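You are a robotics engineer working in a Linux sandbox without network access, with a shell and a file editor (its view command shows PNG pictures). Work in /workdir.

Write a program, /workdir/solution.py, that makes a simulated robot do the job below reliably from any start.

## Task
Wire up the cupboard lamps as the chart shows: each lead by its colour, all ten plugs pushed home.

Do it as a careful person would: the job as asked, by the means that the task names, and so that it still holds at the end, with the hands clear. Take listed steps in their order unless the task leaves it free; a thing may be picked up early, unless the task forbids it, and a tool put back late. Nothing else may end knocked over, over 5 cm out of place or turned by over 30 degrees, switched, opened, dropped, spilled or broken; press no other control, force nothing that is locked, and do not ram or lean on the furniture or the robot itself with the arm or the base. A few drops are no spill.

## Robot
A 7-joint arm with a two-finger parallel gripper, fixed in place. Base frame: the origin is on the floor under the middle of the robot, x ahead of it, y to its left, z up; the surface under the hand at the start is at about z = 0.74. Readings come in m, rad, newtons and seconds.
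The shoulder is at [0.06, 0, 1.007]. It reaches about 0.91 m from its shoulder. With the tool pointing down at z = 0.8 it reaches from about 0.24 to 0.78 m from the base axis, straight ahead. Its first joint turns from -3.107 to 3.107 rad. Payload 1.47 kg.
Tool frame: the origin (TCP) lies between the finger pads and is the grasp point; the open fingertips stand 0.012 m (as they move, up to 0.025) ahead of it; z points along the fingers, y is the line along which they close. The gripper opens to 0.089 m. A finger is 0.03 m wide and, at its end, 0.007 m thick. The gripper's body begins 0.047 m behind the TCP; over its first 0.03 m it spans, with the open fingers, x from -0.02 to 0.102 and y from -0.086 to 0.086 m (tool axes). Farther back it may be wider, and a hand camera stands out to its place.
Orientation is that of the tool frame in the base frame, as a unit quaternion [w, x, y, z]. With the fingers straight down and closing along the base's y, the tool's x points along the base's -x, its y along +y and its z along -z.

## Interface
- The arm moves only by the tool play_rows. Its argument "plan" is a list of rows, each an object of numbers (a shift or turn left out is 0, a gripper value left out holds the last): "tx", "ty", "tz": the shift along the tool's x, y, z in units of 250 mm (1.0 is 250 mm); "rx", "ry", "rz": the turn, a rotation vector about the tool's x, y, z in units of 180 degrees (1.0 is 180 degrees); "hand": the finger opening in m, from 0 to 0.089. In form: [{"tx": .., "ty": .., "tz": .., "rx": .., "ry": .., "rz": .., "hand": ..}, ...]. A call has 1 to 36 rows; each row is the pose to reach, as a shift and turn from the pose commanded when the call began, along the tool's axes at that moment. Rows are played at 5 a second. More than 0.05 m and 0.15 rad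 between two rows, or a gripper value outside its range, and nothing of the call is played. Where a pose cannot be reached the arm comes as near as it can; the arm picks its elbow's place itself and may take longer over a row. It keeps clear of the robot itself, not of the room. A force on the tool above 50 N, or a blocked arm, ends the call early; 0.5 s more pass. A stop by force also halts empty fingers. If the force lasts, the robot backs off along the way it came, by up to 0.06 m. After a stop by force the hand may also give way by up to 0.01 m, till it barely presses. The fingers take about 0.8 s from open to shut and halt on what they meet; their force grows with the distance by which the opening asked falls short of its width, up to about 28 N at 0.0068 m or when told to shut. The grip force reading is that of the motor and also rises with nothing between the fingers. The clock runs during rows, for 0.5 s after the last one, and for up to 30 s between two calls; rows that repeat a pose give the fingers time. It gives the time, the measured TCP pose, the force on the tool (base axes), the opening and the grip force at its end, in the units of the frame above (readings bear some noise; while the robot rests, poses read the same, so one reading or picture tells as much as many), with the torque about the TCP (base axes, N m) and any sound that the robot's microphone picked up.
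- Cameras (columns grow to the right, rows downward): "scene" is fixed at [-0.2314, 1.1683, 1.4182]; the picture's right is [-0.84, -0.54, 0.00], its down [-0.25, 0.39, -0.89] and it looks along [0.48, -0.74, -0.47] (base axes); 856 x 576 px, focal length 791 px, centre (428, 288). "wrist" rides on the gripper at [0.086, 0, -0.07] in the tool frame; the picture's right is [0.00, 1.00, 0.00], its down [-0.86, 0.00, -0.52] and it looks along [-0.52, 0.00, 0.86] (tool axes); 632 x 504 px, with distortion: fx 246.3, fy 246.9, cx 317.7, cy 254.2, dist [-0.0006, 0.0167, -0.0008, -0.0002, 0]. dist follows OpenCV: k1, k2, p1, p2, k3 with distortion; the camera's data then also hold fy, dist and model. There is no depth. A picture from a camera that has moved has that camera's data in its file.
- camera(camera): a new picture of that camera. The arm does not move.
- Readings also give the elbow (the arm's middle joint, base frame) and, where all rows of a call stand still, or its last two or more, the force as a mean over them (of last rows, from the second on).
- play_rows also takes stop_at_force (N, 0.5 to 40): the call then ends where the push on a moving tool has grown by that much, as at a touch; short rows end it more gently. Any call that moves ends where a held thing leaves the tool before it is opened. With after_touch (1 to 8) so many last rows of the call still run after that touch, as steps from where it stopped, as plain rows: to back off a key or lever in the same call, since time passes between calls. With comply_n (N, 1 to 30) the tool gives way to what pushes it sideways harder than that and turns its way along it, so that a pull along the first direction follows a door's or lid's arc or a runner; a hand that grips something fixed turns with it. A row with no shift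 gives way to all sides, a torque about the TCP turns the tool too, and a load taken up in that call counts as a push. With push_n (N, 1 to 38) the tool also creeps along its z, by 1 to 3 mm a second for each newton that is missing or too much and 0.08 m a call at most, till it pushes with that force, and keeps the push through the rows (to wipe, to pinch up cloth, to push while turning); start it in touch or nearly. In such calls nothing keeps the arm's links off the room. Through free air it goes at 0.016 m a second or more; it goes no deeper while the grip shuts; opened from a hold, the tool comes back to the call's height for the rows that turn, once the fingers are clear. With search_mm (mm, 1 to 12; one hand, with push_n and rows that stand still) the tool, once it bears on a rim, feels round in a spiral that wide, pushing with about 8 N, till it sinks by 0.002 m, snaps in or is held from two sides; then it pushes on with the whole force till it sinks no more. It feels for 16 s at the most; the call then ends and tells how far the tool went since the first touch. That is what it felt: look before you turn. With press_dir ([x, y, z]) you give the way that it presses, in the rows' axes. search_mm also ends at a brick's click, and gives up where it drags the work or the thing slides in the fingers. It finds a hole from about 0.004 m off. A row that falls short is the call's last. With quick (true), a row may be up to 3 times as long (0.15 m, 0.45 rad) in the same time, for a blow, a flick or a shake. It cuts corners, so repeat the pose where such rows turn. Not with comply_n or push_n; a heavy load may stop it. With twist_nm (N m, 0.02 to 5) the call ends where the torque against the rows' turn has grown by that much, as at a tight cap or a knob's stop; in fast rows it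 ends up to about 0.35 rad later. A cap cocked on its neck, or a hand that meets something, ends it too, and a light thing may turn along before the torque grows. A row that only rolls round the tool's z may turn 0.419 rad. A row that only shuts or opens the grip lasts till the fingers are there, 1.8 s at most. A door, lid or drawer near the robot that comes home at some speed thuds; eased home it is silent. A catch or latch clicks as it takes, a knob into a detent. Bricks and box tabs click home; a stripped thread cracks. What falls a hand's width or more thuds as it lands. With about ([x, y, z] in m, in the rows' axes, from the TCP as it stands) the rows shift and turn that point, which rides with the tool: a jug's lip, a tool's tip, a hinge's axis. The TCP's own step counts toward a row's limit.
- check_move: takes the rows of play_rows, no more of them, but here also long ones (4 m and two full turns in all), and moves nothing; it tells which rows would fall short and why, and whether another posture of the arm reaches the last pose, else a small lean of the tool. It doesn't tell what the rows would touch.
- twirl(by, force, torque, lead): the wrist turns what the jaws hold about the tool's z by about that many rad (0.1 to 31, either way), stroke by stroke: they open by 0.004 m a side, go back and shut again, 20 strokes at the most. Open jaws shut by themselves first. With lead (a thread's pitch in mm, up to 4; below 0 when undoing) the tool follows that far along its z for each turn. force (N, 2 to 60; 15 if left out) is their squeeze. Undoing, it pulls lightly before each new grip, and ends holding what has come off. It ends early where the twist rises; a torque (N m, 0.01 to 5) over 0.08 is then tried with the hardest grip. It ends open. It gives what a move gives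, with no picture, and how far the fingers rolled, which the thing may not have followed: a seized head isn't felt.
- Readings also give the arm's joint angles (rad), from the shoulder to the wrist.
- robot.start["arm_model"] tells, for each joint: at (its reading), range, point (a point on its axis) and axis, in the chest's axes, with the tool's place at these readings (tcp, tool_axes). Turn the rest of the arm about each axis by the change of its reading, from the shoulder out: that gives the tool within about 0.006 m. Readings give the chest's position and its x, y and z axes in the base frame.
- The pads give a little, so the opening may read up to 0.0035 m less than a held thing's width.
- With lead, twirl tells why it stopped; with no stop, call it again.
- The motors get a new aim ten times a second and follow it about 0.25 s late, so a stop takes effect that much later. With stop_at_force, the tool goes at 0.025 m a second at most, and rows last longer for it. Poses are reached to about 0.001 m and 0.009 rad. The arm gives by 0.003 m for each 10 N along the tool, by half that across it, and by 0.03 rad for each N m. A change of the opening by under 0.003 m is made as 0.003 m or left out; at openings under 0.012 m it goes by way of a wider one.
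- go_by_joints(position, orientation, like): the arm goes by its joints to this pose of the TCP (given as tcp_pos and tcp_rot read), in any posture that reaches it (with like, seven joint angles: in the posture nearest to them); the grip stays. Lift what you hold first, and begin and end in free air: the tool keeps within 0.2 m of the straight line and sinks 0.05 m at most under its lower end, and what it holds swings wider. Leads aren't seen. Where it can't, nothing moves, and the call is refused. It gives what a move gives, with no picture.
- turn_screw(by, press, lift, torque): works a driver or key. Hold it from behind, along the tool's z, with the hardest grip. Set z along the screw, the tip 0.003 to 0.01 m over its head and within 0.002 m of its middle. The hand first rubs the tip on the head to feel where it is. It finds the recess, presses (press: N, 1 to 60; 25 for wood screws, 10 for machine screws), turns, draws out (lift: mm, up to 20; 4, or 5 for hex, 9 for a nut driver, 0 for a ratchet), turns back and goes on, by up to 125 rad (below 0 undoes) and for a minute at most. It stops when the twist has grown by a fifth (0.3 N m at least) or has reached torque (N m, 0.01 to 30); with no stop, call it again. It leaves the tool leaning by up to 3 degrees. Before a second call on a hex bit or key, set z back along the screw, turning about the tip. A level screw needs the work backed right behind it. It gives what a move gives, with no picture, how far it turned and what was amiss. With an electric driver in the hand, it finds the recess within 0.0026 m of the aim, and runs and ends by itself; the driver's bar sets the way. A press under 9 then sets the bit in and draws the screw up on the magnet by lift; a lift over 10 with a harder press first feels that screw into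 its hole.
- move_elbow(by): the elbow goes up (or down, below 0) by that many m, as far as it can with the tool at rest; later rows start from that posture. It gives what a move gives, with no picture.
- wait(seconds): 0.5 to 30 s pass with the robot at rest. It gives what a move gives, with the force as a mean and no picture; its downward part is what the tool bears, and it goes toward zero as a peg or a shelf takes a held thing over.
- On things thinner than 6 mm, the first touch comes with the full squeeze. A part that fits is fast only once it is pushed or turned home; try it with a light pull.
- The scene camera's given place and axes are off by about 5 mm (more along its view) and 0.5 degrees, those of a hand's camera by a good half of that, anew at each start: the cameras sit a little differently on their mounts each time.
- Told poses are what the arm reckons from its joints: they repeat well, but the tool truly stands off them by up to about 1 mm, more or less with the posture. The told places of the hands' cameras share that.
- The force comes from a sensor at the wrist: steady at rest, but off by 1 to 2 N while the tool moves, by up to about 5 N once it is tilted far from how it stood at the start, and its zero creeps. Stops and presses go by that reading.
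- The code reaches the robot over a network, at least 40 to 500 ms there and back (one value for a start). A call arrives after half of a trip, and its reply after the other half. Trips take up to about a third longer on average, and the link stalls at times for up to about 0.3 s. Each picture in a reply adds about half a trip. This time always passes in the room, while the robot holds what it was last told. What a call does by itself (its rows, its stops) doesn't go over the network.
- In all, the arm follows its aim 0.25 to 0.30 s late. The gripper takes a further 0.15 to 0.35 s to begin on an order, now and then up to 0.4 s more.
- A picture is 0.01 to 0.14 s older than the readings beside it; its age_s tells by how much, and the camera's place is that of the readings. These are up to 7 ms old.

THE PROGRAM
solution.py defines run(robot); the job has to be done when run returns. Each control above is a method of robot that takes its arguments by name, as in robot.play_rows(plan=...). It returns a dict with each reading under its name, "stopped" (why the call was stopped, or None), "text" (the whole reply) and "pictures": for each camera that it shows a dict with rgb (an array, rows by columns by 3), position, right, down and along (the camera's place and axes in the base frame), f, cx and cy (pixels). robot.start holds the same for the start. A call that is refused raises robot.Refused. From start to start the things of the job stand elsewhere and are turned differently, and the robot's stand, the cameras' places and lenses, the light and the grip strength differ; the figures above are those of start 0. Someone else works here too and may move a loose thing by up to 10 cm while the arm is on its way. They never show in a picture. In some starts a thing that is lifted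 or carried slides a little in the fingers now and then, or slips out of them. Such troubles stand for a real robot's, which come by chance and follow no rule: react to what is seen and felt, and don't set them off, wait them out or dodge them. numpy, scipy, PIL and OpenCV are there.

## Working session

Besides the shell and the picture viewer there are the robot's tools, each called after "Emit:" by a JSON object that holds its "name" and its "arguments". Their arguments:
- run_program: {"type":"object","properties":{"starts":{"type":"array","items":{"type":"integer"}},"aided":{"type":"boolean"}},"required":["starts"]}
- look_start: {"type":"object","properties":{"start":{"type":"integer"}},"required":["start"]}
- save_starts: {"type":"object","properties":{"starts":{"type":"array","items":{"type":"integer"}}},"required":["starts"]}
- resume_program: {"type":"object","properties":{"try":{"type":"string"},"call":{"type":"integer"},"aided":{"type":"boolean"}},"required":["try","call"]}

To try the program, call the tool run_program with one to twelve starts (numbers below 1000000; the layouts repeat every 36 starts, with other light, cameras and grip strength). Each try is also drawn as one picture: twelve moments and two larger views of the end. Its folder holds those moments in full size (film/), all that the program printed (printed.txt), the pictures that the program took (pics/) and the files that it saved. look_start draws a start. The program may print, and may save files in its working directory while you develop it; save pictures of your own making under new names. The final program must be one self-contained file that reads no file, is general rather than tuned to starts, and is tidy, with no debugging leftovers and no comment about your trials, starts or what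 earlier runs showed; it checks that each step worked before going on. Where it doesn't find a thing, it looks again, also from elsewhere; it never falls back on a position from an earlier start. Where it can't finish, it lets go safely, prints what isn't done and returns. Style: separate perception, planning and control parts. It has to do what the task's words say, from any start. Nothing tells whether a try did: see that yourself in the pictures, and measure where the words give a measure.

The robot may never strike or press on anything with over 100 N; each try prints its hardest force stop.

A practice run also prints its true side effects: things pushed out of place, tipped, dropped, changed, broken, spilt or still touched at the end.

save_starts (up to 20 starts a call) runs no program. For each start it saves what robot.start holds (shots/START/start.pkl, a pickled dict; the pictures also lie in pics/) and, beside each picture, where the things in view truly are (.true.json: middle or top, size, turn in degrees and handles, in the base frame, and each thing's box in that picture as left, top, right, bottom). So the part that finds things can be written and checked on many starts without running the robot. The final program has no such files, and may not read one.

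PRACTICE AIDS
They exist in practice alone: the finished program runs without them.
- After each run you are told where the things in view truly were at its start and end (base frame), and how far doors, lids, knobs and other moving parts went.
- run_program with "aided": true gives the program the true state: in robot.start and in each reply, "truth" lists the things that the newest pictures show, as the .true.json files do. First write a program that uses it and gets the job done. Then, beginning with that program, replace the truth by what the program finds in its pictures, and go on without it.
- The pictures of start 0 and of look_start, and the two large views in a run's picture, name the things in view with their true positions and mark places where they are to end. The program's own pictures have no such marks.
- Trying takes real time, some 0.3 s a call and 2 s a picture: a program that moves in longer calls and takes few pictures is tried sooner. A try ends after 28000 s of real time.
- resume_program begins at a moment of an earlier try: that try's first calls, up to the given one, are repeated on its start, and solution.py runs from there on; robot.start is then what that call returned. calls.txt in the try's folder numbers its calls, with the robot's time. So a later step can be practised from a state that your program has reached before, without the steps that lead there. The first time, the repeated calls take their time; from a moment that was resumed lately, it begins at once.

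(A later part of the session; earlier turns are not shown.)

```bash
cd /workdir; ls; wc -l src/* dev/*; cat build.sh; cat src/00_head.py src/10_view.py
```

```text
build.sh
dev
pics
runs
shots
solution.py
src
start0
v
   195 src/00_head.py
   200 src/10_view.py
   164 src/20_bench.py
   186 src/30_plugs.py
   146 src/40_plan.py
   168 src/50_work.py
   106 src/60_arm.py
   147 src/70_survey.py
   221 src/80_job.py
    45 dev/ba0.py
    42 dev/base0.py
    84 dev/base1.py
    77 dev/base2.py
    25 dev/cam0.py
    18 dev/collect.py
    62 dev/hook.py
    18 dev/kin0.py
    26 dev/lg.py
    16 dev/load.py
    22 dev/mkstate.py
    10 dev/state.py
    15 dev/t1.py
    29 dev/t2.py
     5 dev/traces.py
    19 dev/x1.py
  2046 total
#!/bin/bash
# usage: ./build.sh [extra dev files...]
cd /workdir && cat src/*.py "$@" > solution.py && python3 -c "import ast;ast.parse(open('solution.py').read())" && wc -l solution.py
"""Wire up the cupboard lamps: read the chart, then plug in both ends of the five leads.

Perception finds the rail, its sockets, the chart and the plugs in wrist pictures.
Planning chooses viewpoints, grasps, the order of work and where loose ends are laid.
Control moves the arm, checks each step and repeats what did not work.
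"""
from collections import Counter
from dataclasses import dataclass
from functools import cached_property, lru_cache
from itertools import product

import cv2
import numpy as np
from scipy.ndimage import label, maximum_filter
from scipy.optimize import least_squares, linear_sum_assignment
from scipy.spatial.transform import Rotation

# ======================================================================================
# Dimensions of the kit (m) and geometry
# ======================================================================================

TABLE_Z = 0.74
UP = np.array([0.0, 0.0, 1.0])

# Rail frame: the origin is on the table under the first socket; x runs along the rail to the
# lamps, y into the sockets, z up.
SOCKETS = {"power unit OUT": 0.0, "dimmer IN": 0.085, "dimmer OUT": 0.135, "splitter IN": 0.22,
           "splitter A": 0.265, "splitter B": 0.30, "splitter C": 0.335,
           "sink lamp": 0.44, "rack lamp": 0.54, "coffee lamp": 0.64}
SOCKET_HEIGHT = 0.036
RAIL_SPAN, RAIL_DEPTH, RAIL_HEIGHT, CLAMP = (-0.114, 0.706), (-0.003, 0.089), 0.018, 0.022
UNIT_DEPTH = 0.072
UNITS = ((-0.085, 0.026, 0.058), (0.065, 0.155, 0.058), (0.2, 0.361, 0.058),  # from, to, top
         (0.404, 0.476, 0.065), (0.504, 0.576, 0.065), (0.604, 0.676, 0.065))

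CHART_WIDTH, CHART_LENGTH, CHART_LEAN, CHART_BASE = 0.42, 0.305, np.radians(30), 0.193

# Plug frame: the origin is in the middle of the square body; x points to the barrel's tip.
PLUG_HALF, PLUG_FRONT, PLUG_TIP, PLUG_TAIL = 0.0064, 0.014, 0.024, -0.024
LEAD_LENGTH = {"black": 0.204, "grey": 0.204, "red": 0.224, "yellow": 0.375, "blue": 0.545}
COLOURS = tuple(LEAD_LENGTH)
OPENING = 0.022  # of the empty hand


def unit(v):
    return v / np.linalg.norm(v, axis=-1, keepdims=True)


def ramp(x, low, high):
    return np.clip((x - low) / (high - low), 0.0, 1.0)


def wrap(angle):
    return (angle + np.pi) % (2 * np.pi) - np.pi


def turn(rotvec):
    return cv2.Rodrigues(np.array(rotvec, float))[0]


def turn_between(a, b):
    """The rotation vector, in the axes of a, that takes orientation a to b."""
    return Rotation.from_matrix(a.T @ b).as_rotvec()


def between(x, low, high):
    return (x >= low) & (x <= high)


def heading(direction):
    return np.arctan2(direction[1], direction[0])


@dataclass
class Frame:
    """A place p with axes R (as columns)."""
    p: np.ndarray
    R: np.ndarray

    def __matmul__(self, other):
        return Frame(self.out(other.p), self.R @ other.R)

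    def inverse(self):
        return Frame(-self.p @ self.R, self.R.T)

    def out(self, points):
        return np.asarray(points, float) @ self.R.T + self.p

    def into(self, points):
        return (np.asarray(points, float) - self.p) @ self.R

    def shifted(self, by):
        return Frame(self.p + by, self.R)

    def offset(self, shift=(0, 0, 0), rotvec=(0, 0, 0)):
        """This frame, shifted and turned along its own axes."""
        return self @ Frame(np.array(shift, float), turn(rotvec))


def level_frame(x, y, z, yaw):
    return Frame(np.array([x, y, z], float), turn([0, 0, yaw]))


@dataclass
class Box:
    frame: Frame
    low: tuple
    high: tuple

    def distance(self, points):
        """Signed distance of points from the box."""
        local = self.frame.into(points)
        gap = np.maximum(self.low - local, local - self.high)
        return np.linalg.norm(np.maximum(gap, 0), axis=-1) + np.minimum(gap.max(axis=-1), 0)

    def corners(self):
        return self.frame.out(list(product(*zip(self.low, self.high))))

    def hit(self, origin, rays):
        """How far each ray goes till it meets the box (inf for a miss)."""
        start = self.frame.into(origin)
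        near, far = 0.0, np.inf
        for axis in range(3):
            slope = rays @ self.frame.R[:, axis].astype(np.float32) + 1e-9
            a = float(self.low[axis] - start[axis]) / slope
            b = float(self.high[axis] - start[axis]) / slope
            near, far = np.maximum(near, np.minimum(a, b)), np.minimum(far, np.maximum(a, b))
        return np.where(near < far, near, np.inf)


def plug_box(frame):
    return Box(frame, (PLUG_TAIL, -PLUG_HALF, -PLUG_HALF), (PLUG_FRONT + 0.006, PLUG_HALF, PLUG_HALF))


def fingertip_z(opening):
    """How far the fingertips stand ahead of the TCP: the fingers swing on parallel links."""
    return np.sqrt(0.055 ** 2 - (opening / 2 - 0.009) ** 2) - 0.030


def hand_parts(opening):
    """The gripper as convex parts, each given by the corners of its two end faces (tool frame)."""
    def slab(z, half_x, y_low, y_high, x=0.0):
        return [(x - half_x, y_low, z), (x + half_x, y_low, z), (x + half_x, y_high, z), (x - half_x, y_high, z)]

    y, tip = opening / 2, fingertip_z(opening)
    sections = [slab(tip, 0.015, y, y + 0.007), slab(tip - 0.036, 0.016, y, y + 0.014),
                slab(tip - 0.058, 0.017, y, y + 0.035), slab(-0.09, 0.018, 0.01, 0.062)]
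    finger = [np.array(a + b) for a, b in zip(sections, sections[1:])]
    body = [slab(-0.047, 0.022, -0.035, 0.035), slab(-0.075, 0.038, -0.052, 0.052), slab(-0.30, 0.06, -0.055, 0.055)]
    camera = slab(-0.05, 0.02, -0.022, 0.022, 0.085) + slab(-0.10, 0.025, -0.022, 0.022, 0.085)
    return (finger + [part * [1, -1, 1] for part in finger]
            + [np.array(a + b) for a, b in zip(body, body[1:])] + [np.array(camera)])


class Bench:
    """What stands still: the rail, the table top and the chart, as far as they are known."""

    def __init__(self):
        self.rail = None
        self.chart = None  # level frame at the middle of the chart's foot, axes like the rail's
        self.top = ((RAIL_SPAN[0] - 0.2, -0.2), (RAIL_SPAN[1] + 0.15, 0.3))  # table, in the rail frame
        self.plugged = {}  # socket: colour of the plug in it

    def rail_boxes(self):
        if self.rail is None:
            return []
        (x0, x1), (y0, y1) = RAIL_SPAN, RAIL_DEPTH
        return ([Box(self.rail, (x0, y0, 0), (x1, y1, RAIL_HEIGHT)),
                 Box(self.rail, (x0 - CLAMP, 0.027, 0), (x1 + CLAMP, 0.06, RAIL_HEIGHT + 0.003))]
                + [Box(self.rail, (a, 0, 0), (b, UNIT_DEPTH, top)) for a, b, top in UNITS])

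    def chart_sheet(self):
        """The chart's face: x to the right, y up the sheet, z out of it."""
        return self.chart.offset(rotvec=(np.pi / 2 - CHART_LEAN, 0, 0))

    def chart_boxes(self):
        if self.chart is None:
            return []
        half = CHART_WIDTH / 2 + 0.005
        return [Box(self.chart_sheet(), (-half, 0, -0.03), (half, CHART_LENGTH + 0.005, 0.006)),
                Box(self.chart, (-half, 0, 0), (half, CHART_BASE, 0.01))]

    def boxes(self):
        return self.rail_boxes() + self.chart_boxes() + [plug_box(self.seat(socket)) for socket in self.plugged]

    def table_margin(self, points):
        """How far points lie inside the table's edges."""
        local = self.rail.into(points)[..., :2]
        return np.minimum(local - self.top[0], self.top[1] - local).min(axis=-1)

    def seat(self, socket):
        """The frame of a plug that is home in this socket."""
        return self.rail.offset((SOCKETS[socket], -PLUG_FRONT, SOCKET_HEIGHT), (0, 0, np.pi / 2))


# ======================================================================================
# Perception: pictures
# ======================================================================================

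@lru_cache(maxsize=4)
def pixel_rays(shape, focal, centre, dist):
    """The unit ray of each pixel, in the camera's axes."""
    matrix = np.array([[focal[0], 0, centre[0]], [0, focal[1], centre[1]], [0, 0, 1]])
    pixels = np.indices(shape)[::-1].reshape(2, -1).T.astype(np.float32)
    flat = cv2.undistortPoints(pixels[:, None], matrix, np.array(dist))[:, 0]
    return unit(np.c_[flat, np.ones(len(flat))]).reshape(*shape, 3).astype(np.float32)


def blur(image, sigma):
    return cv2.GaussianBlur(np.asarray(image, np.float32), (0, 0), sigma)


def local_mean(image, weight, sigma, default):
    """A wide weighted blur, which tends to the default where there is no weight."""
    size = image.shape[1::-1]
    weight = weight.astype(np.float32)[..., None]
    stack = cv2.resize(np.dstack([image * weight, weight]), None, fx=0.25, fy=0.25, interpolation=cv2.INTER_AREA)
    stack = blur(stack, sigma / 4)
    mean = (stack[..., :-1] + 0.01 * default) / (stack[..., -1:] + 0.01)
    return cv2.resize(mean.astype(np.float32), size)


class View:
    """One wrist picture, with its camera and what its pixels show.

    `mount` is how the camera truly sits relative to its told place: a shift and a turn.
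    """

    def __init__(self, picture, tool, opening, bench, mount):
        self.picture, self.tool, self.opening, self.bench = picture, tool, opening, bench
        self.rgb = np.asarray(picture["rgb"])
        self.shape = self.rgb.shape[:2]
        axes = np.array([picture["right"], picture["down"], picture["along"]], float).T
        self.told = Frame(np.array(picture["position"], float), Rotation.from_matrix(axes).as_matrix())
        self.camera = self.told.offset(mount[:3], mount[3:])
        self.focal = (float(picture["f"]), float(picture.get("fy", picture["f"])))
        self.centre = (float(picture["cx"]), float(picture["cy"]))
        self.dist = tuple(float(k) for k in picture.get("dist", np.zeros(5)))

    def renewed(self, mount):
        """The same picture, read with what is now known of the camera and the bench."""
        return View(self.picture, self.tool, self.opening, self.bench, mount)

    def project(self, points, camera=None):
        local = (camera or self.camera).into(points)
        depth = np.maximum(local[..., 2], 1e-3)
        x, y = np.clip(local[..., 0] / depth, -4, 4), np.clip(local[..., 1] / depth, -4, 4)
        k1, k2, p1, p2, k3 = self.dist
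        r2 = x * x + y * y
        gain = 1 + r2 * (k1 + r2 * (k2 + r2 * k3))
        bent = [x * gain + 2 * p1 * x * y + p2 * (r2 + 2 * x * x), y * gain + p1 * (r2 + 2 * y * y) + 2 * p2 * x * y]
        return np.stack(bent, axis=-1) * self.focal + self.centre

    def sample(self, image, points):
        """The image's values where a 2-D array of points shows; 0 outside the picture."""
        pixels = self.project(points).astype(np.float32)
        return cv2.remap(np.asarray(image, np.float32), pixels[..., 0], pixels[..., 1], cv2.INTER_LINEAR)

    def outline(self, parts, margin):
        """Mask of convex parts, widened by a margin in pixels."""
        mask = np.zeros(self.shape, np.uint8)
        for part in parts:
            if self.camera.into(part)[:, 2].max() > 0.02:
                cv2.fillConvexPoly(mask, cv2.convexHull(np.round(self.project(part)).astype(np.int32)), 1)
        return cv2.dilate(mask, np.ones((2 * margin + 1,) * 2, np.uint8)) > 0

    @cached_property
    def rays(self):
        return pixel_rays(self.shape, self.focal, self.centre, self.dist) @ self.camera.R.T.astype(np.float32)

    @cached_property
    def open_sight(self):
        """The pixels that the gripper doesn't cover."""
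        parts = hand_parts(self.opening)
        fingers = self.outline([self.tool.out(part) for part in parts[:6]], 6)
        palm_row = self.project(self.tool.out([0.024, 0, -0.047]))[1]
        fingers[int(min(palm_row, 0.84 * self.shape[0])):] = True
        return ~fingers

    @cached_property
    def rail_range(self):
        """For each pixel, how far away the rail or a unit on it is."""
        return self._range(self.bench.rail_boxes())

    @cached_property
    def chart_range(self):
        return self._range(self.bench.chart_boxes())

    def _range(self, boxes):
        coarse = np.ascontiguousarray(self.rays[::2, ::2])
        nearest = np.full(coarse.shape[:2], np.inf, np.float32)
        for box in boxes:
            nearest = np.minimum(nearest, box.hit(self.camera.p, coarse))
        nearest = cv2.erode(np.minimum(nearest, 9).astype(np.float32), np.ones((3, 3), np.uint8))
        return nearest.repeat(2, 0).repeat(2, 1)[:self.shape[0], :self.shape[1]]

    @cached_property
    def over_table(self):
        """The pixels in open sight whose rays end on the table top, unless something stands on it."""
        reach = (self.camera.p[2] - TABLE_Z) / np.maximum(-self.rays[..., 2], 0.02)
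        if self.bench.rail is None:
            inside = reach < 0.7
        else:
            inside = self.bench.table_margin(self.camera.p + self.rays * reach[..., None]) > 0.003
        return inside & self.open_sight & (self.chart_range > 5)

    @cached_property
    def on_table(self):
        return self.over_table & (self.rail_range > 5)

    @cached_property
    def tones(self):
        """Per pixel: log red over green, log green over blue, log brightness."""
        level = np.log(blur(self.rgb, 0.7) + 6)
        return np.dstack([level[..., 0] - level[..., 1], level[..., 1] - level[..., 2], level[..., 1]])

    @cached_property
    def wood(self):
        """The tones of the bare table near each pixel, with its light, shade and sheen."""
        region = self.on_table if self.on_table.sum() > 2000 else self.open_sight
        warmth = self.tones[..., 0] + self.tones[..., 1]
        low, high = np.percentile(warmth[region], [40, 90])
        usual = np.median(self.tones[region & (warmth >= low) & (warmth <= high)], axis=0)
        off = self.tones - usual
        bare = region & (warmth > 0.55 * (usual[0] + usual[1])) & (off[..., 0] < 0.15) & (off[..., 1] < 0.2)
        bare = cv2.erode(bare.astype(np.uint8), np.ones((3, 3), np.uint8))
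        return local_mean(self.tones, bare, 12, usual)

    @cached_property
    def relative(self):
        return self.tones - self.wood

    @cached_property
    def paleness(self):
        """0 for wood, about 1 for anything white, grey or black."""
        return -(self.relative[..., 0] + self.relative[..., 1]) / np.clip(self.wood[..., 0] + self.wood[..., 1], 0.3, 0.62)

    @cached_property
    def darkness(self):
        """How much darker each pixel is than its surroundings, for things no wider than a plug."""
        size = 2 * int(0.013 * self.focal[0] / max(self.camera.p[2] - TABLE_Z, 0.1)) + 1
        level = np.ascontiguousarray(self.tones[..., 2])
        return cv2.morphologyEx(level, cv2.MORPH_BLACKHAT, cv2.getStructuringElement(cv2.MORPH_ELLIPSE, (size, size)))

    @cached_property
    def evidence(self):
        """For each lead colour, how much each pixel shows it (0 to 1); grey counts as black too."""
        red_green, green_blue = self.relative[..., 0], self.relative[..., 1]
        blue = ramp(-(self.tones[..., 0] + self.tones[..., 1]) - 0.4 * (red_green + green_blue), 0.45, 0.85)
        red = ramp(red_green - 0.3 * np.maximum(green_blue, 0), 0.1, 0.36)
        yellow = ramp(green_blue - np.abs(red_green), 0.14, 0.46)
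        plain = (1 - blue) * (1 - red) * (1 - yellow)
        grey = ramp(self.paleness, 0.25, 0.7) * plain
        black = np.maximum(grey, ramp(self.darkness, 0.35, 0.8) * plain)
        return {"red": red, "yellow": yellow, "blue": blue, "black": black, "grey": grey}

    def telling(self, colour, place=None):
        """The pixels that tell whether something of this colour is at this place, or on the table."""
        if colour in ("black", "grey"):
            mask = self.on_table
        else:
            distance = 5 if place is None else np.linalg.norm(place - self.camera.p)
            mask = self.open_sight & (self.rail_range > distance) & (self.chart_range > 5)
        seats = [self.bench.seat(socket) for socket in self.bench.plugged]
        others = [plug_box(seat).corners() for seat in seats if place is None or np.linalg.norm(seat.p - place) > 0.015]
        return mask & ~self.outline(others, 2)


def grid(frame, xs, ys, z=0.0):
    """Points of a plane in this frame; rows go along y."""
    x, y = np.meshgrid(xs, ys)
    return frame.out(np.dstack([x, y, np.full_like(x, z)]))


def mosaic(views, images, masks, points):
    """The mean of the images over the points, nearer views counting more; and where anything was seen."""
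    total = weights = 0.0
    for view, image, mask in zip(views, images, masks):
        weight = (view.sample(mask, points) > 0.99) / np.linalg.norm(points - view.camera.p, axis=-1) ** 6
        values = view.sample(image, points).reshape(*weight.shape, -1)
        total, weights = total + values * weight[..., None], weights + weight
    return (total / np.maximum(weights, 1e-9)[..., None]).astype(np.float32), weights > 0


def peak(scores):
    """Row and column of the highest score, to a fraction of a pixel."""
    index = np.unravel_index(scores.argmax(), scores.shape)
    place = np.array(index, float)
    for axis, line in enumerate((scores[:, index[1]], scores[index[0]])):
        i = index[axis]
        if 0 < i < len(line) - 1:
            place[axis] += 0.5 * (line[i - 1] - line[i + 1]) / min(line[i - 1] - 2 * line[i] + line[i + 1], -1e-9)
    return place
```

```bash
cd /workdir; cat src/20_bench.py src/30_plugs.py
```

```text
# ======================================================================================
# Perception: rail, sockets, table and chart
# ======================================================================================

def match_on_table(views, images, masks, around, spans, z, pattern, pattern_spans, step=0.004):
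    """Find a pattern(x, y) on a level plane, turned by up to 20 degrees from the frame `around`.

    Returns the pattern's frame and the correlation.
    """
    xs, ys = (np.arange(a, b, step) for a, b in spans)
    px, py = (np.arange(a, b, step) for a, b in pattern_spans)
    template = blur(pattern(*np.meshgrid(px, py)), 0.8)
    full_contrast = ((template - template.mean(axis=(0, 1))) ** 2).sum()
    middle = np.array([xs.mean(), ys.mean(), 0])
    best = None, -1.0

    def trial(angle):
        frame = around.offset(middle, (0, 0, angle)).offset(-middle)
        picture, _ = mosaic(views, images, masks, grid(frame, xs, ys, z))
        contrast = cv2.matchTemplate(picture, template, cv2.TM_CCOEFF) / full_contrast
        scores = np.nan_to_num(cv2.matchTemplate(picture, template, cv2.TM_CCOEFF_NORMED)) * ramp(contrast, 0.1, 0.3)
        row, column = peak(scores)
        return frame.offset((xs[0] + column * step - px[0], ys[0] + row * step - py[0], 0)), scores.max()

    angle = 0.0
    for reach, count in ((20, 11), (2, 5), (0.5, 3)):
        for candidate in angle + np.radians(np.linspace(-reach, reach, count)):
            found = trial(candidate)
            if found[1] > best[1]:
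                best, angle = found, candidate
    return best


def find_rail(views):
    """The rail's frame, to a few mm: a pale strip on the wood with one dark and five bright units."""
    def pattern(x, y):
        strip = between(x, *RAIL_SPAN) & between(y, -0.003, 0.083)
        shade = -0.2 * strip
        for index, (a, b, _) in enumerate(UNITS):
            shade[between(x, a, b) & between(y, 0, UNIT_DEPTH)] = 0.3 if index else -0.6
        return np.dstack([strip, shade])

    images = [blur(np.dstack([np.clip(view.paleness, 0, 1), np.clip(view.relative[..., 2], -0.7, 0.4)]), 1.5)
              for view in views]
    frame, score = match_on_table(
        views, images, [view.open_sight for view in views], level_frame(0, 0, TABLE_Z, -np.pi / 2),
        ((-0.92, 0.56), (0.22, 0.95)), 0.052, pattern, ((-0.16, 0.75), (-0.04, 0.125)))
    return frame if score > 0.5 else None


def spot_sockets(view, rail, slack):
    """(socket index, pixel) of each socket's ring that the view shows within `slack` of its expected place."""
    step, half = 0.00035, 24
    radius = np.hypot(*np.meshgrid(*[np.arange(-half, half + 1) * step] * 2))
    shifts = int(slack / step)
    offsets = np.arange(-half - shifts, half + shifts + 1) * step
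    grey = view.rgb.astype(np.float32).mean(axis=2)
    found = []
    for index, along in enumerate(SOCKETS.values()):
        face = rail.offset((along, 0, SOCKET_HEIGHT), (np.pi / 2, 0, 0))
        sight = face.into(view.camera.p)
        if np.linalg.norm(sight) > 0.26 or unit(sight)[2] < 0.35:
            continue
        if view.sample(view.open_sight, grid(face, [-0.008, 0.008], [-0.008, 0.008])).min() < 1:
            continue
        ring, housing = (0.75, 1.0) if index else (1.0, 0.3)
        template = blur(np.select([radius < 0.0033, radius < 0.0074], [0.0, ring], housing), 1.5)
        scores = cv2.matchTemplate(view.sample(grey, grid(face, offsets, offsets)), template, cv2.TM_CCOEFF_NORMED)
        place = peak(scores) - shifts
        if scores.max() > 0.88 and np.abs(place).max() < shifts - 1:
            found.append((index, view.project(face.out([place[1] * step, place[0] * step, 0]))))
    return found


def fit_sockets(views, rail, mount):
    """Refine the rail's frame and the camera's mount so that all socket sightings agree.

    Returns both, and whether the sightings bear the result out.
    """
    places = np.array([(along, 0, SOCKET_HEIGHT) for along in SOCKETS.values()])
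    spread = np.array([0.02, 0.02, 0.0007, 0.05] + [0.004] * 3 + [0.008] * 3)
    start, x = rail, np.r_[np.zeros(4), mount]
    for slack in (0.016, 0.014, 0.004):
        sightings = [(view, spot_sockets(view.renewed(x[4:]), rail, slack)) for view in views]
        sightings = [(view, [i for i, _ in seen], np.array([px for _, px in seen])) for view, seen in sightings if seen]
        if len(sightings) < 3:
            return start, mount, False

        def errors(x):
            sockets = start.offset(x[:3], (0, 0, x[3])).out(places)
            misses = [view.project(sockets[indices], view.told.offset(x[4:7], x[7:])) - pixels
                      for view, indices, pixels in sightings]
            return np.r_[np.concatenate(misses).ravel() / 0.5, x / spread]

        fit = least_squares(errors, x, x_scale=spread, loss="soft_l1")
        x = fit.x
        rail = start.offset(x[:3], (0, 0, x[3]))
    seen = {index for _, indices, _ in sightings for index in indices}
    sound = len(seen) >= 6 and len(sightings) > 0.7 * len(views) and np.median(np.abs(fit.fun[:-len(x)])) < 1.2
    return rail.shifted(UP * (TABLE_Z - rail.p[2])), x[4:], sound


def find_table(views, bench):
    """The corners of the table top in the rail frame, as far as the wood can be seen to go."""
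    step = 0.004
    xs, ys = np.arange(-0.36, 0.96, step), np.arange(-0.36, -0.02, step)
    tones, seen = mosaic(views, [blur(view.tones, 1.5) for view in views], [view.open_sight for view in views],
                         grid(bench.rail, xs, ys))
    near = seen & between(xs, *RAIL_SPAN) & between(ys, -0.12, -0.03)[:, None]
    usual = np.median(tones[near], axis=0)
    wood = seen & (tones[..., 1] > 0.68 * usual[1]) & (tones[..., 0] > 0.55 * usual[0])

    def edge(is_wood, places):
        return places[np.argmax(np.cumsum(is_wood - 0.5))]

    columns = between(xs, *RAIL_SPAN)
    front = edge((wood[:, columns].sum(axis=1) / np.maximum(seen[:, columns].sum(axis=1), 1))[::-1], ys[::-1])
    share = wood[ys > front].sum(axis=0) / np.maximum(seen[ys > front].sum(axis=0), 1)
    left, right = edge(share[xs < 0][::-1], xs[xs < 0][::-1]), edge(share[xs > 0], xs[xs > 0])
    return (left, front), (right, bench.top[1][1])


def find_chart(views, bench):
    """The frame of the chart's foot: a straight pale edge behind the rail."""
    def pattern(x, y):
        return (np.abs(x) < CHART_WIDTH / 2) & (y > 0)

    images = [np.clip(view.paleness, 0, 1) * (1 - view.evidence["blue"]) * ramp(view.relative[..., 2], -0.5, -0.15)
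              for view in views]
    frame, score = match_on_table(
        views, images, [view.open_sight & (view.rail_range > 5) for view in views], bench.rail,
        ((-0.3, 0.9), (0.05, 0.4)), 0.002, pattern, ((-0.25, 0.25), (-0.028, 0.024)), step=0.003)
    return frame if score > 0.6 else None


INKS = {"black": (0.82, 0.82, 0.8), "grey": (0.36, 0.33, 0.28), "red": (0.2, 0.8, 0.78),
        "yellow": (0.0, 0.2, 0.8), "blue": (0.82, 0.6, 0.2)}  # the share of red, green and blue light they take


def read_chart(view, sheet):
    """For each colour, the two sockets that the chart joins with it; None if it can't be read.

    The chart draws the terminals side by side in the order of the sockets, each with its lead below it.
    """
    points = grid(sheet, np.arange(-0.19, 0.2, 0.001), np.arange(0.11, 0.21, 0.001))
    picture = blur(view.sample(view.rgb, points), 0.6)
    paper = blur(cv2.morphologyEx(picture, cv2.MORPH_CLOSE, np.ones((31, 31), np.uint8)), 3)
    names = [colour for colour in COLOURS for _ in range(2)]
    votes = Counter()
    for row in 1 - picture / np.maximum(paper, 1):
        strength = row.max(axis=1)
        strokes, count = label(strength > 0.2)
        if count == len(SOCKETS):
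            inks = np.array([row[np.argmax(strength * (strokes == i + 1))] for i in range(count)])
            misfit = np.linalg.norm(inks[:, None] - [INKS[name] for name in names], axis=2)
            terminals, choices = linear_sum_assignment(misfit)
            if misfit[terminals, choices].max() < 0.45:
                votes[tuple(names[i] for i in choices)] += 1
    if not votes or max(votes.values()) < max(6, 0.8 * sum(votes.values())):
        return None
    colours = max(votes, key=votes.get)
    return {colour: [socket for socket, c in zip(SOCKETS, colours) if c == colour] for colour in COLOURS}


# ======================================================================================
# Perception: plugs and cords
# ======================================================================================

@dataclass
class Plug:
    colour: str
    frame: Frame
    match: float  # how well the pictures agree with it, 0 to 1


def round_part(*rings):
    """Corners of a round part along the plug's axis, from (x, radius) pairs."""
    angles = np.linspace(0, 2 * np.pi, 10, endpoint=False)
    return np.array([(x, radius * np.cos(a), radius * np.sin(a)) for x, radius in rings for a in angles])


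PLUG_BODY = np.array(list(product((-PLUG_FRONT, PLUG_FRONT), *[(-PLUG_HALF, PLUG_HALF)] * 2)))
PLUG_BOOT = round_part((-PLUG_FRONT, 0.0042), (PLUG_TAIL, 0.0028))
PLUG_BARREL = round_part((PLUG_FRONT, 0.00275), (PLUG_TIP, 0.00275))
CORD_ROOT = round_part((PLUG_TAIL, 0.003), (PLUG_TAIL - 0.012, 0.007))


def hull_distance(corners, pixels):
    """Signed distance of pixels from the convex hull of projected corners."""
    hull = corners[cv2.convexHull(corners.astype(np.float32), returnPoints=False)[:, 0]]
    edges = np.roll(hull, -1, axis=0) - hull
    normals = edges[:, ::-1] * [1, -1] / (np.linalg.norm(edges, axis=1, keepdims=True) + 1e-9)
    return (pixels @ normals.T - (hull * normals).sum(axis=1)).max(axis=1)


def plug_distance(view, frame, pixels, parts=(PLUG_BODY, PLUG_BOOT)):
    return np.min([hull_distance(view.project(frame.out(part)), pixels) for part in parts], axis=0)


def pixels_around(view, frame, margin):
    """The pixels (x, y) of the picture in a box round the plug."""
    corners = view.project(frame.out(np.r_[PLUG_BODY, PLUG_BARREL, CORD_ROOT]))
    low = np.clip(corners.min(axis=0) - margin, 0, view.shape[::-1]).astype(int)
    high = np.clip(corners.max(axis=0) + margin, 0, view.shape[::-1]).astype(int)
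    return np.mgrid[low[0]:high[0], low[1]:high[1]].reshape(2, -1).T


def outline_samples(view, colour, frame, band):
    """The telling pixels within a band (m) of the plug's outline, and the evidence in them."""
    width = band * view.focal[0] / np.linalg.norm(frame.p - view.camera.p)
    pixels = pixels_around(view, frame, width)
    if len(pixels):
        gap = plug_distance(view, frame, pixels)
        vague = (plug_distance(view, frame, pixels, (PLUG_BARREL, CORD_ROOT)) < 1.5) & (gap > -1.5)
        telling = view.telling(colour, frame.p)[pixels[:, 1], pixels[:, 0]]
        pixels = pixels[(np.abs(gap) < width) & ~vague & telling]
    return pixels, view.evidence[colour][pixels[:, 1], pixels[:, 0]]


def fit_plug(views, colour, guess, spread=(0.01, 0.01, 0.0003, 0.01, 0.01, 0.4)):
    """Fit a plug's outline in all views; `spread` is how far the guess may be off along and about its axes."""
    spread = np.r_[spread, 0.4]
    x = np.zeros(7)  # shift, turn, and how many pixels the outline looks too wide
    for band, softness in ((0.007, 3.0), (0.005, 1.5), (0.003, 1.2)):
        samples = [(view, *outline_samples(view, colour, guess.offset(x[:3], x[3:6]), band)) for view in views]
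        samples = [sample for sample in samples if len(sample[1]) > 30]
        if not samples:
            return Plug(colour, guess, 0.0)

        def errors(x):
            frame = guess.offset(x[:3], x[3:6])
            misses = [0.5 - 0.5 * np.tanh((plug_distance(view, frame, pixels) - x[6]) / softness) - seen
                      for view, pixels, seen in samples]
            return np.r_[np.concatenate(misses), 0.5 * x / spread]

        x = least_squares(lambda u: errors(u * spread), x / spread, xtol=1e-3, ftol=1e-3, max_nfev=20).x * spread
    frame = guess.offset(x[:3], x[3:6])
    return Plug(colour, frame, agreement(views, colour, frame))


def mean_over(views, images, masks, frame, xs, ys, z=0.0):
    """The mean of the images on a patch of the plug's frame, or nan where too little of it shows."""
    values, seen = mosaic(views, images, masks, grid(frame, xs, ys, z))
    return float(values[seen].mean()) if seen.mean() > 0.3 else np.nan


def agreement(views, colour, frame):
    """How much of the plug's body shows its colour, less what spills out at its sides."""
    inside, outside = [], []
    for view in views:
        pixels = pixels_around(view, frame, 8)
        distance = np.linalg.norm(frame.p - view.camera.p)
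        pixels = pixels[view.telling(colour, frame.p)[pixels[:, 1], pixels[:, 0]]]
        if len(pixels):
            gap = plug_distance(view, frame, pixels) * distance / view.focal[0]
            seen = view.evidence[colour][pixels[:, 1], pixels[:, 0]]
            inside.extend(seen[gap < -0.001])
            outside.extend(seen[between(gap, 0.0015, 0.004)])
    return float(np.mean(inside) - np.mean(outside)) if len(inside) > 40 and len(outside) > 20 else 0.0


def shade_of(views, frame):
    """Black or grey, by how dark the plug's body and boot are."""
    images, masks = [view.darkness for view in views], [view.on_table for view in views]
    body = mean_over(views, images, masks, frame, np.linspace(-0.012, 0.012, 9), np.linspace(-0.005, 0.005, 5))
    boot = mean_over(views, images, masks, frame, np.linspace(-0.024, -0.016, 5), np.linspace(-0.001, 0.001, 3))
    return "black" if np.nan_to_num(body, nan=boot) + np.nan_to_num(boot, nan=body) > 0.9 else "grey"


def cord_follows(views, colour, frame):
    """How surely a cord of this colour leaves the plug's tail, -1 to 1; below 0 it leaves at the front."""
    images = [view.evidence[colour] for view in views]
    masks = [view.telling(colour, frame.p) for view in views]

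    def unbroken(way):
        points = grid(frame, way * np.linspace(0.016, 0.04, 17), np.linspace(-0.005, 0.005, 11), -0.001)
        values, seen = mosaic(views, images, masks, points)
        across = np.where(seen.all(axis=0), values[..., 0].max(axis=0), 0.5)
        return np.minimum.accumulate(np.minimum(1.5 * across, 1)).mean()

    return unbroken(-1) - unbroken(1)


def identify_plug(views, colour, guess):
    """Fit a plug near the guess, either way round, and tell black from grey."""
    fits = [fit_plug(views, colour, frame) for frame in (guess, guess.offset(rotvec=(0, 0, np.pi)))]
    plug = max(fits, key=lambda fit: fit.match + 0.3 * cord_follows(views, colour, fit.frame))
    if colour in ("black", "grey"):
        shade = shade_of(views, plug.frame)
        if shade != colour:
            return fit_plug(views, shade, plug.frame)
    return plug


class TableMap:
    """The evidence of each colour, seen from above, over a patch of the table."""

    STEP = 0.0015

    def __init__(self, views, frame, x_span, y_span, height):
        self.views, self.frame = views, frame
        self.xs, self.ys = np.arange(*x_span, self.STEP), np.arange(*y_span, self.STEP)
        self.points = grid(frame, self.xs, self.ys, height)
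        self.layers = {colour: self._layer(colour, [view.evidence[colour] for view in views]) for colour in COLOURS}

    def _layer(self, colour, images):
        return mosaic(self.views, images, [view.telling(colour) for view in self.views], self.points)[0][..., 0]

    def taken(self, but=None):
        """The points of the table on which something lies, but for the lead of one colour."""
        dark = self._layer("black", [view.darkness for view in self.views]) > 0.38
        layers = dict(self.layers, black=self.layers["black"] * dark,
                      grey=self.layers["grey"] * ~maximum_filter(dark, 5))
        return self.points[np.max([layers[colour] for colour in COLOURS if colour != but], axis=0) > 0.35]

    def plug_guesses(self, colour):
        """Frames of the blobs that have a plug's size, best first."""
        offsets = np.arange(-14, 15) * self.STEP
        x, y = np.meshgrid(offsets, offsets)
        angles = np.radians(np.arange(0, 180, 10))
        scores = []
        for angle in angles:
            along, across = np.abs(x * np.cos(angle) + y * np.sin(angle)), np.abs(y * np.cos(angle) - x * np.sin(angle))
            body, beside = (along < 0.014) & (across < 0.0055), (along < 0.018) & between(across, 0.0085, 0.012)
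            kernel = body / body.sum() - 0.6 * beside / beside.sum()
            scores.append(cv2.filter2D(self.layers[colour], -1, kernel.astype(np.float32)))
        best, turned = np.max(scores, axis=0), np.argmax(scores, axis=0)
        best = best + 0.02 * blur(best, 3)
        peaks = np.argwhere((best == maximum_filter(best, 11)) & (best > 0.52))
        peaks = sorted(map(tuple, peaks), key=lambda peak: -best[peak])
        return [Frame(np.r_[self.points[peak][:2], TABLE_Z + PLUG_HALF], self.frame.R @ turn([0, 0, angles[turned[peak]]]))
                for peak in peaks]


def find_plugs(table_map, colours=("black", "red", "yellow", "blue")):
    """The loose plugs on the map."""
    plugs = []
    for colour in colours:
        for guess in table_map.plug_guesses(colour)[:8]:
            views = sorted(table_map.views, key=lambda view: np.linalg.norm(view.camera.p - guess.p))[:3]
            plug = identify_plug(views, colour, guess)
            if plug.match > 0.45:
                plugs.append(plug)
    distinct = []
    for plug in sorted(plugs, key=lambda plug: -plug.match):
        if all(plug_box(other.frame).distance(plug.frame.p) > 0.002 for other in distinct):
            distinct.append(plug)
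    return distinct
```

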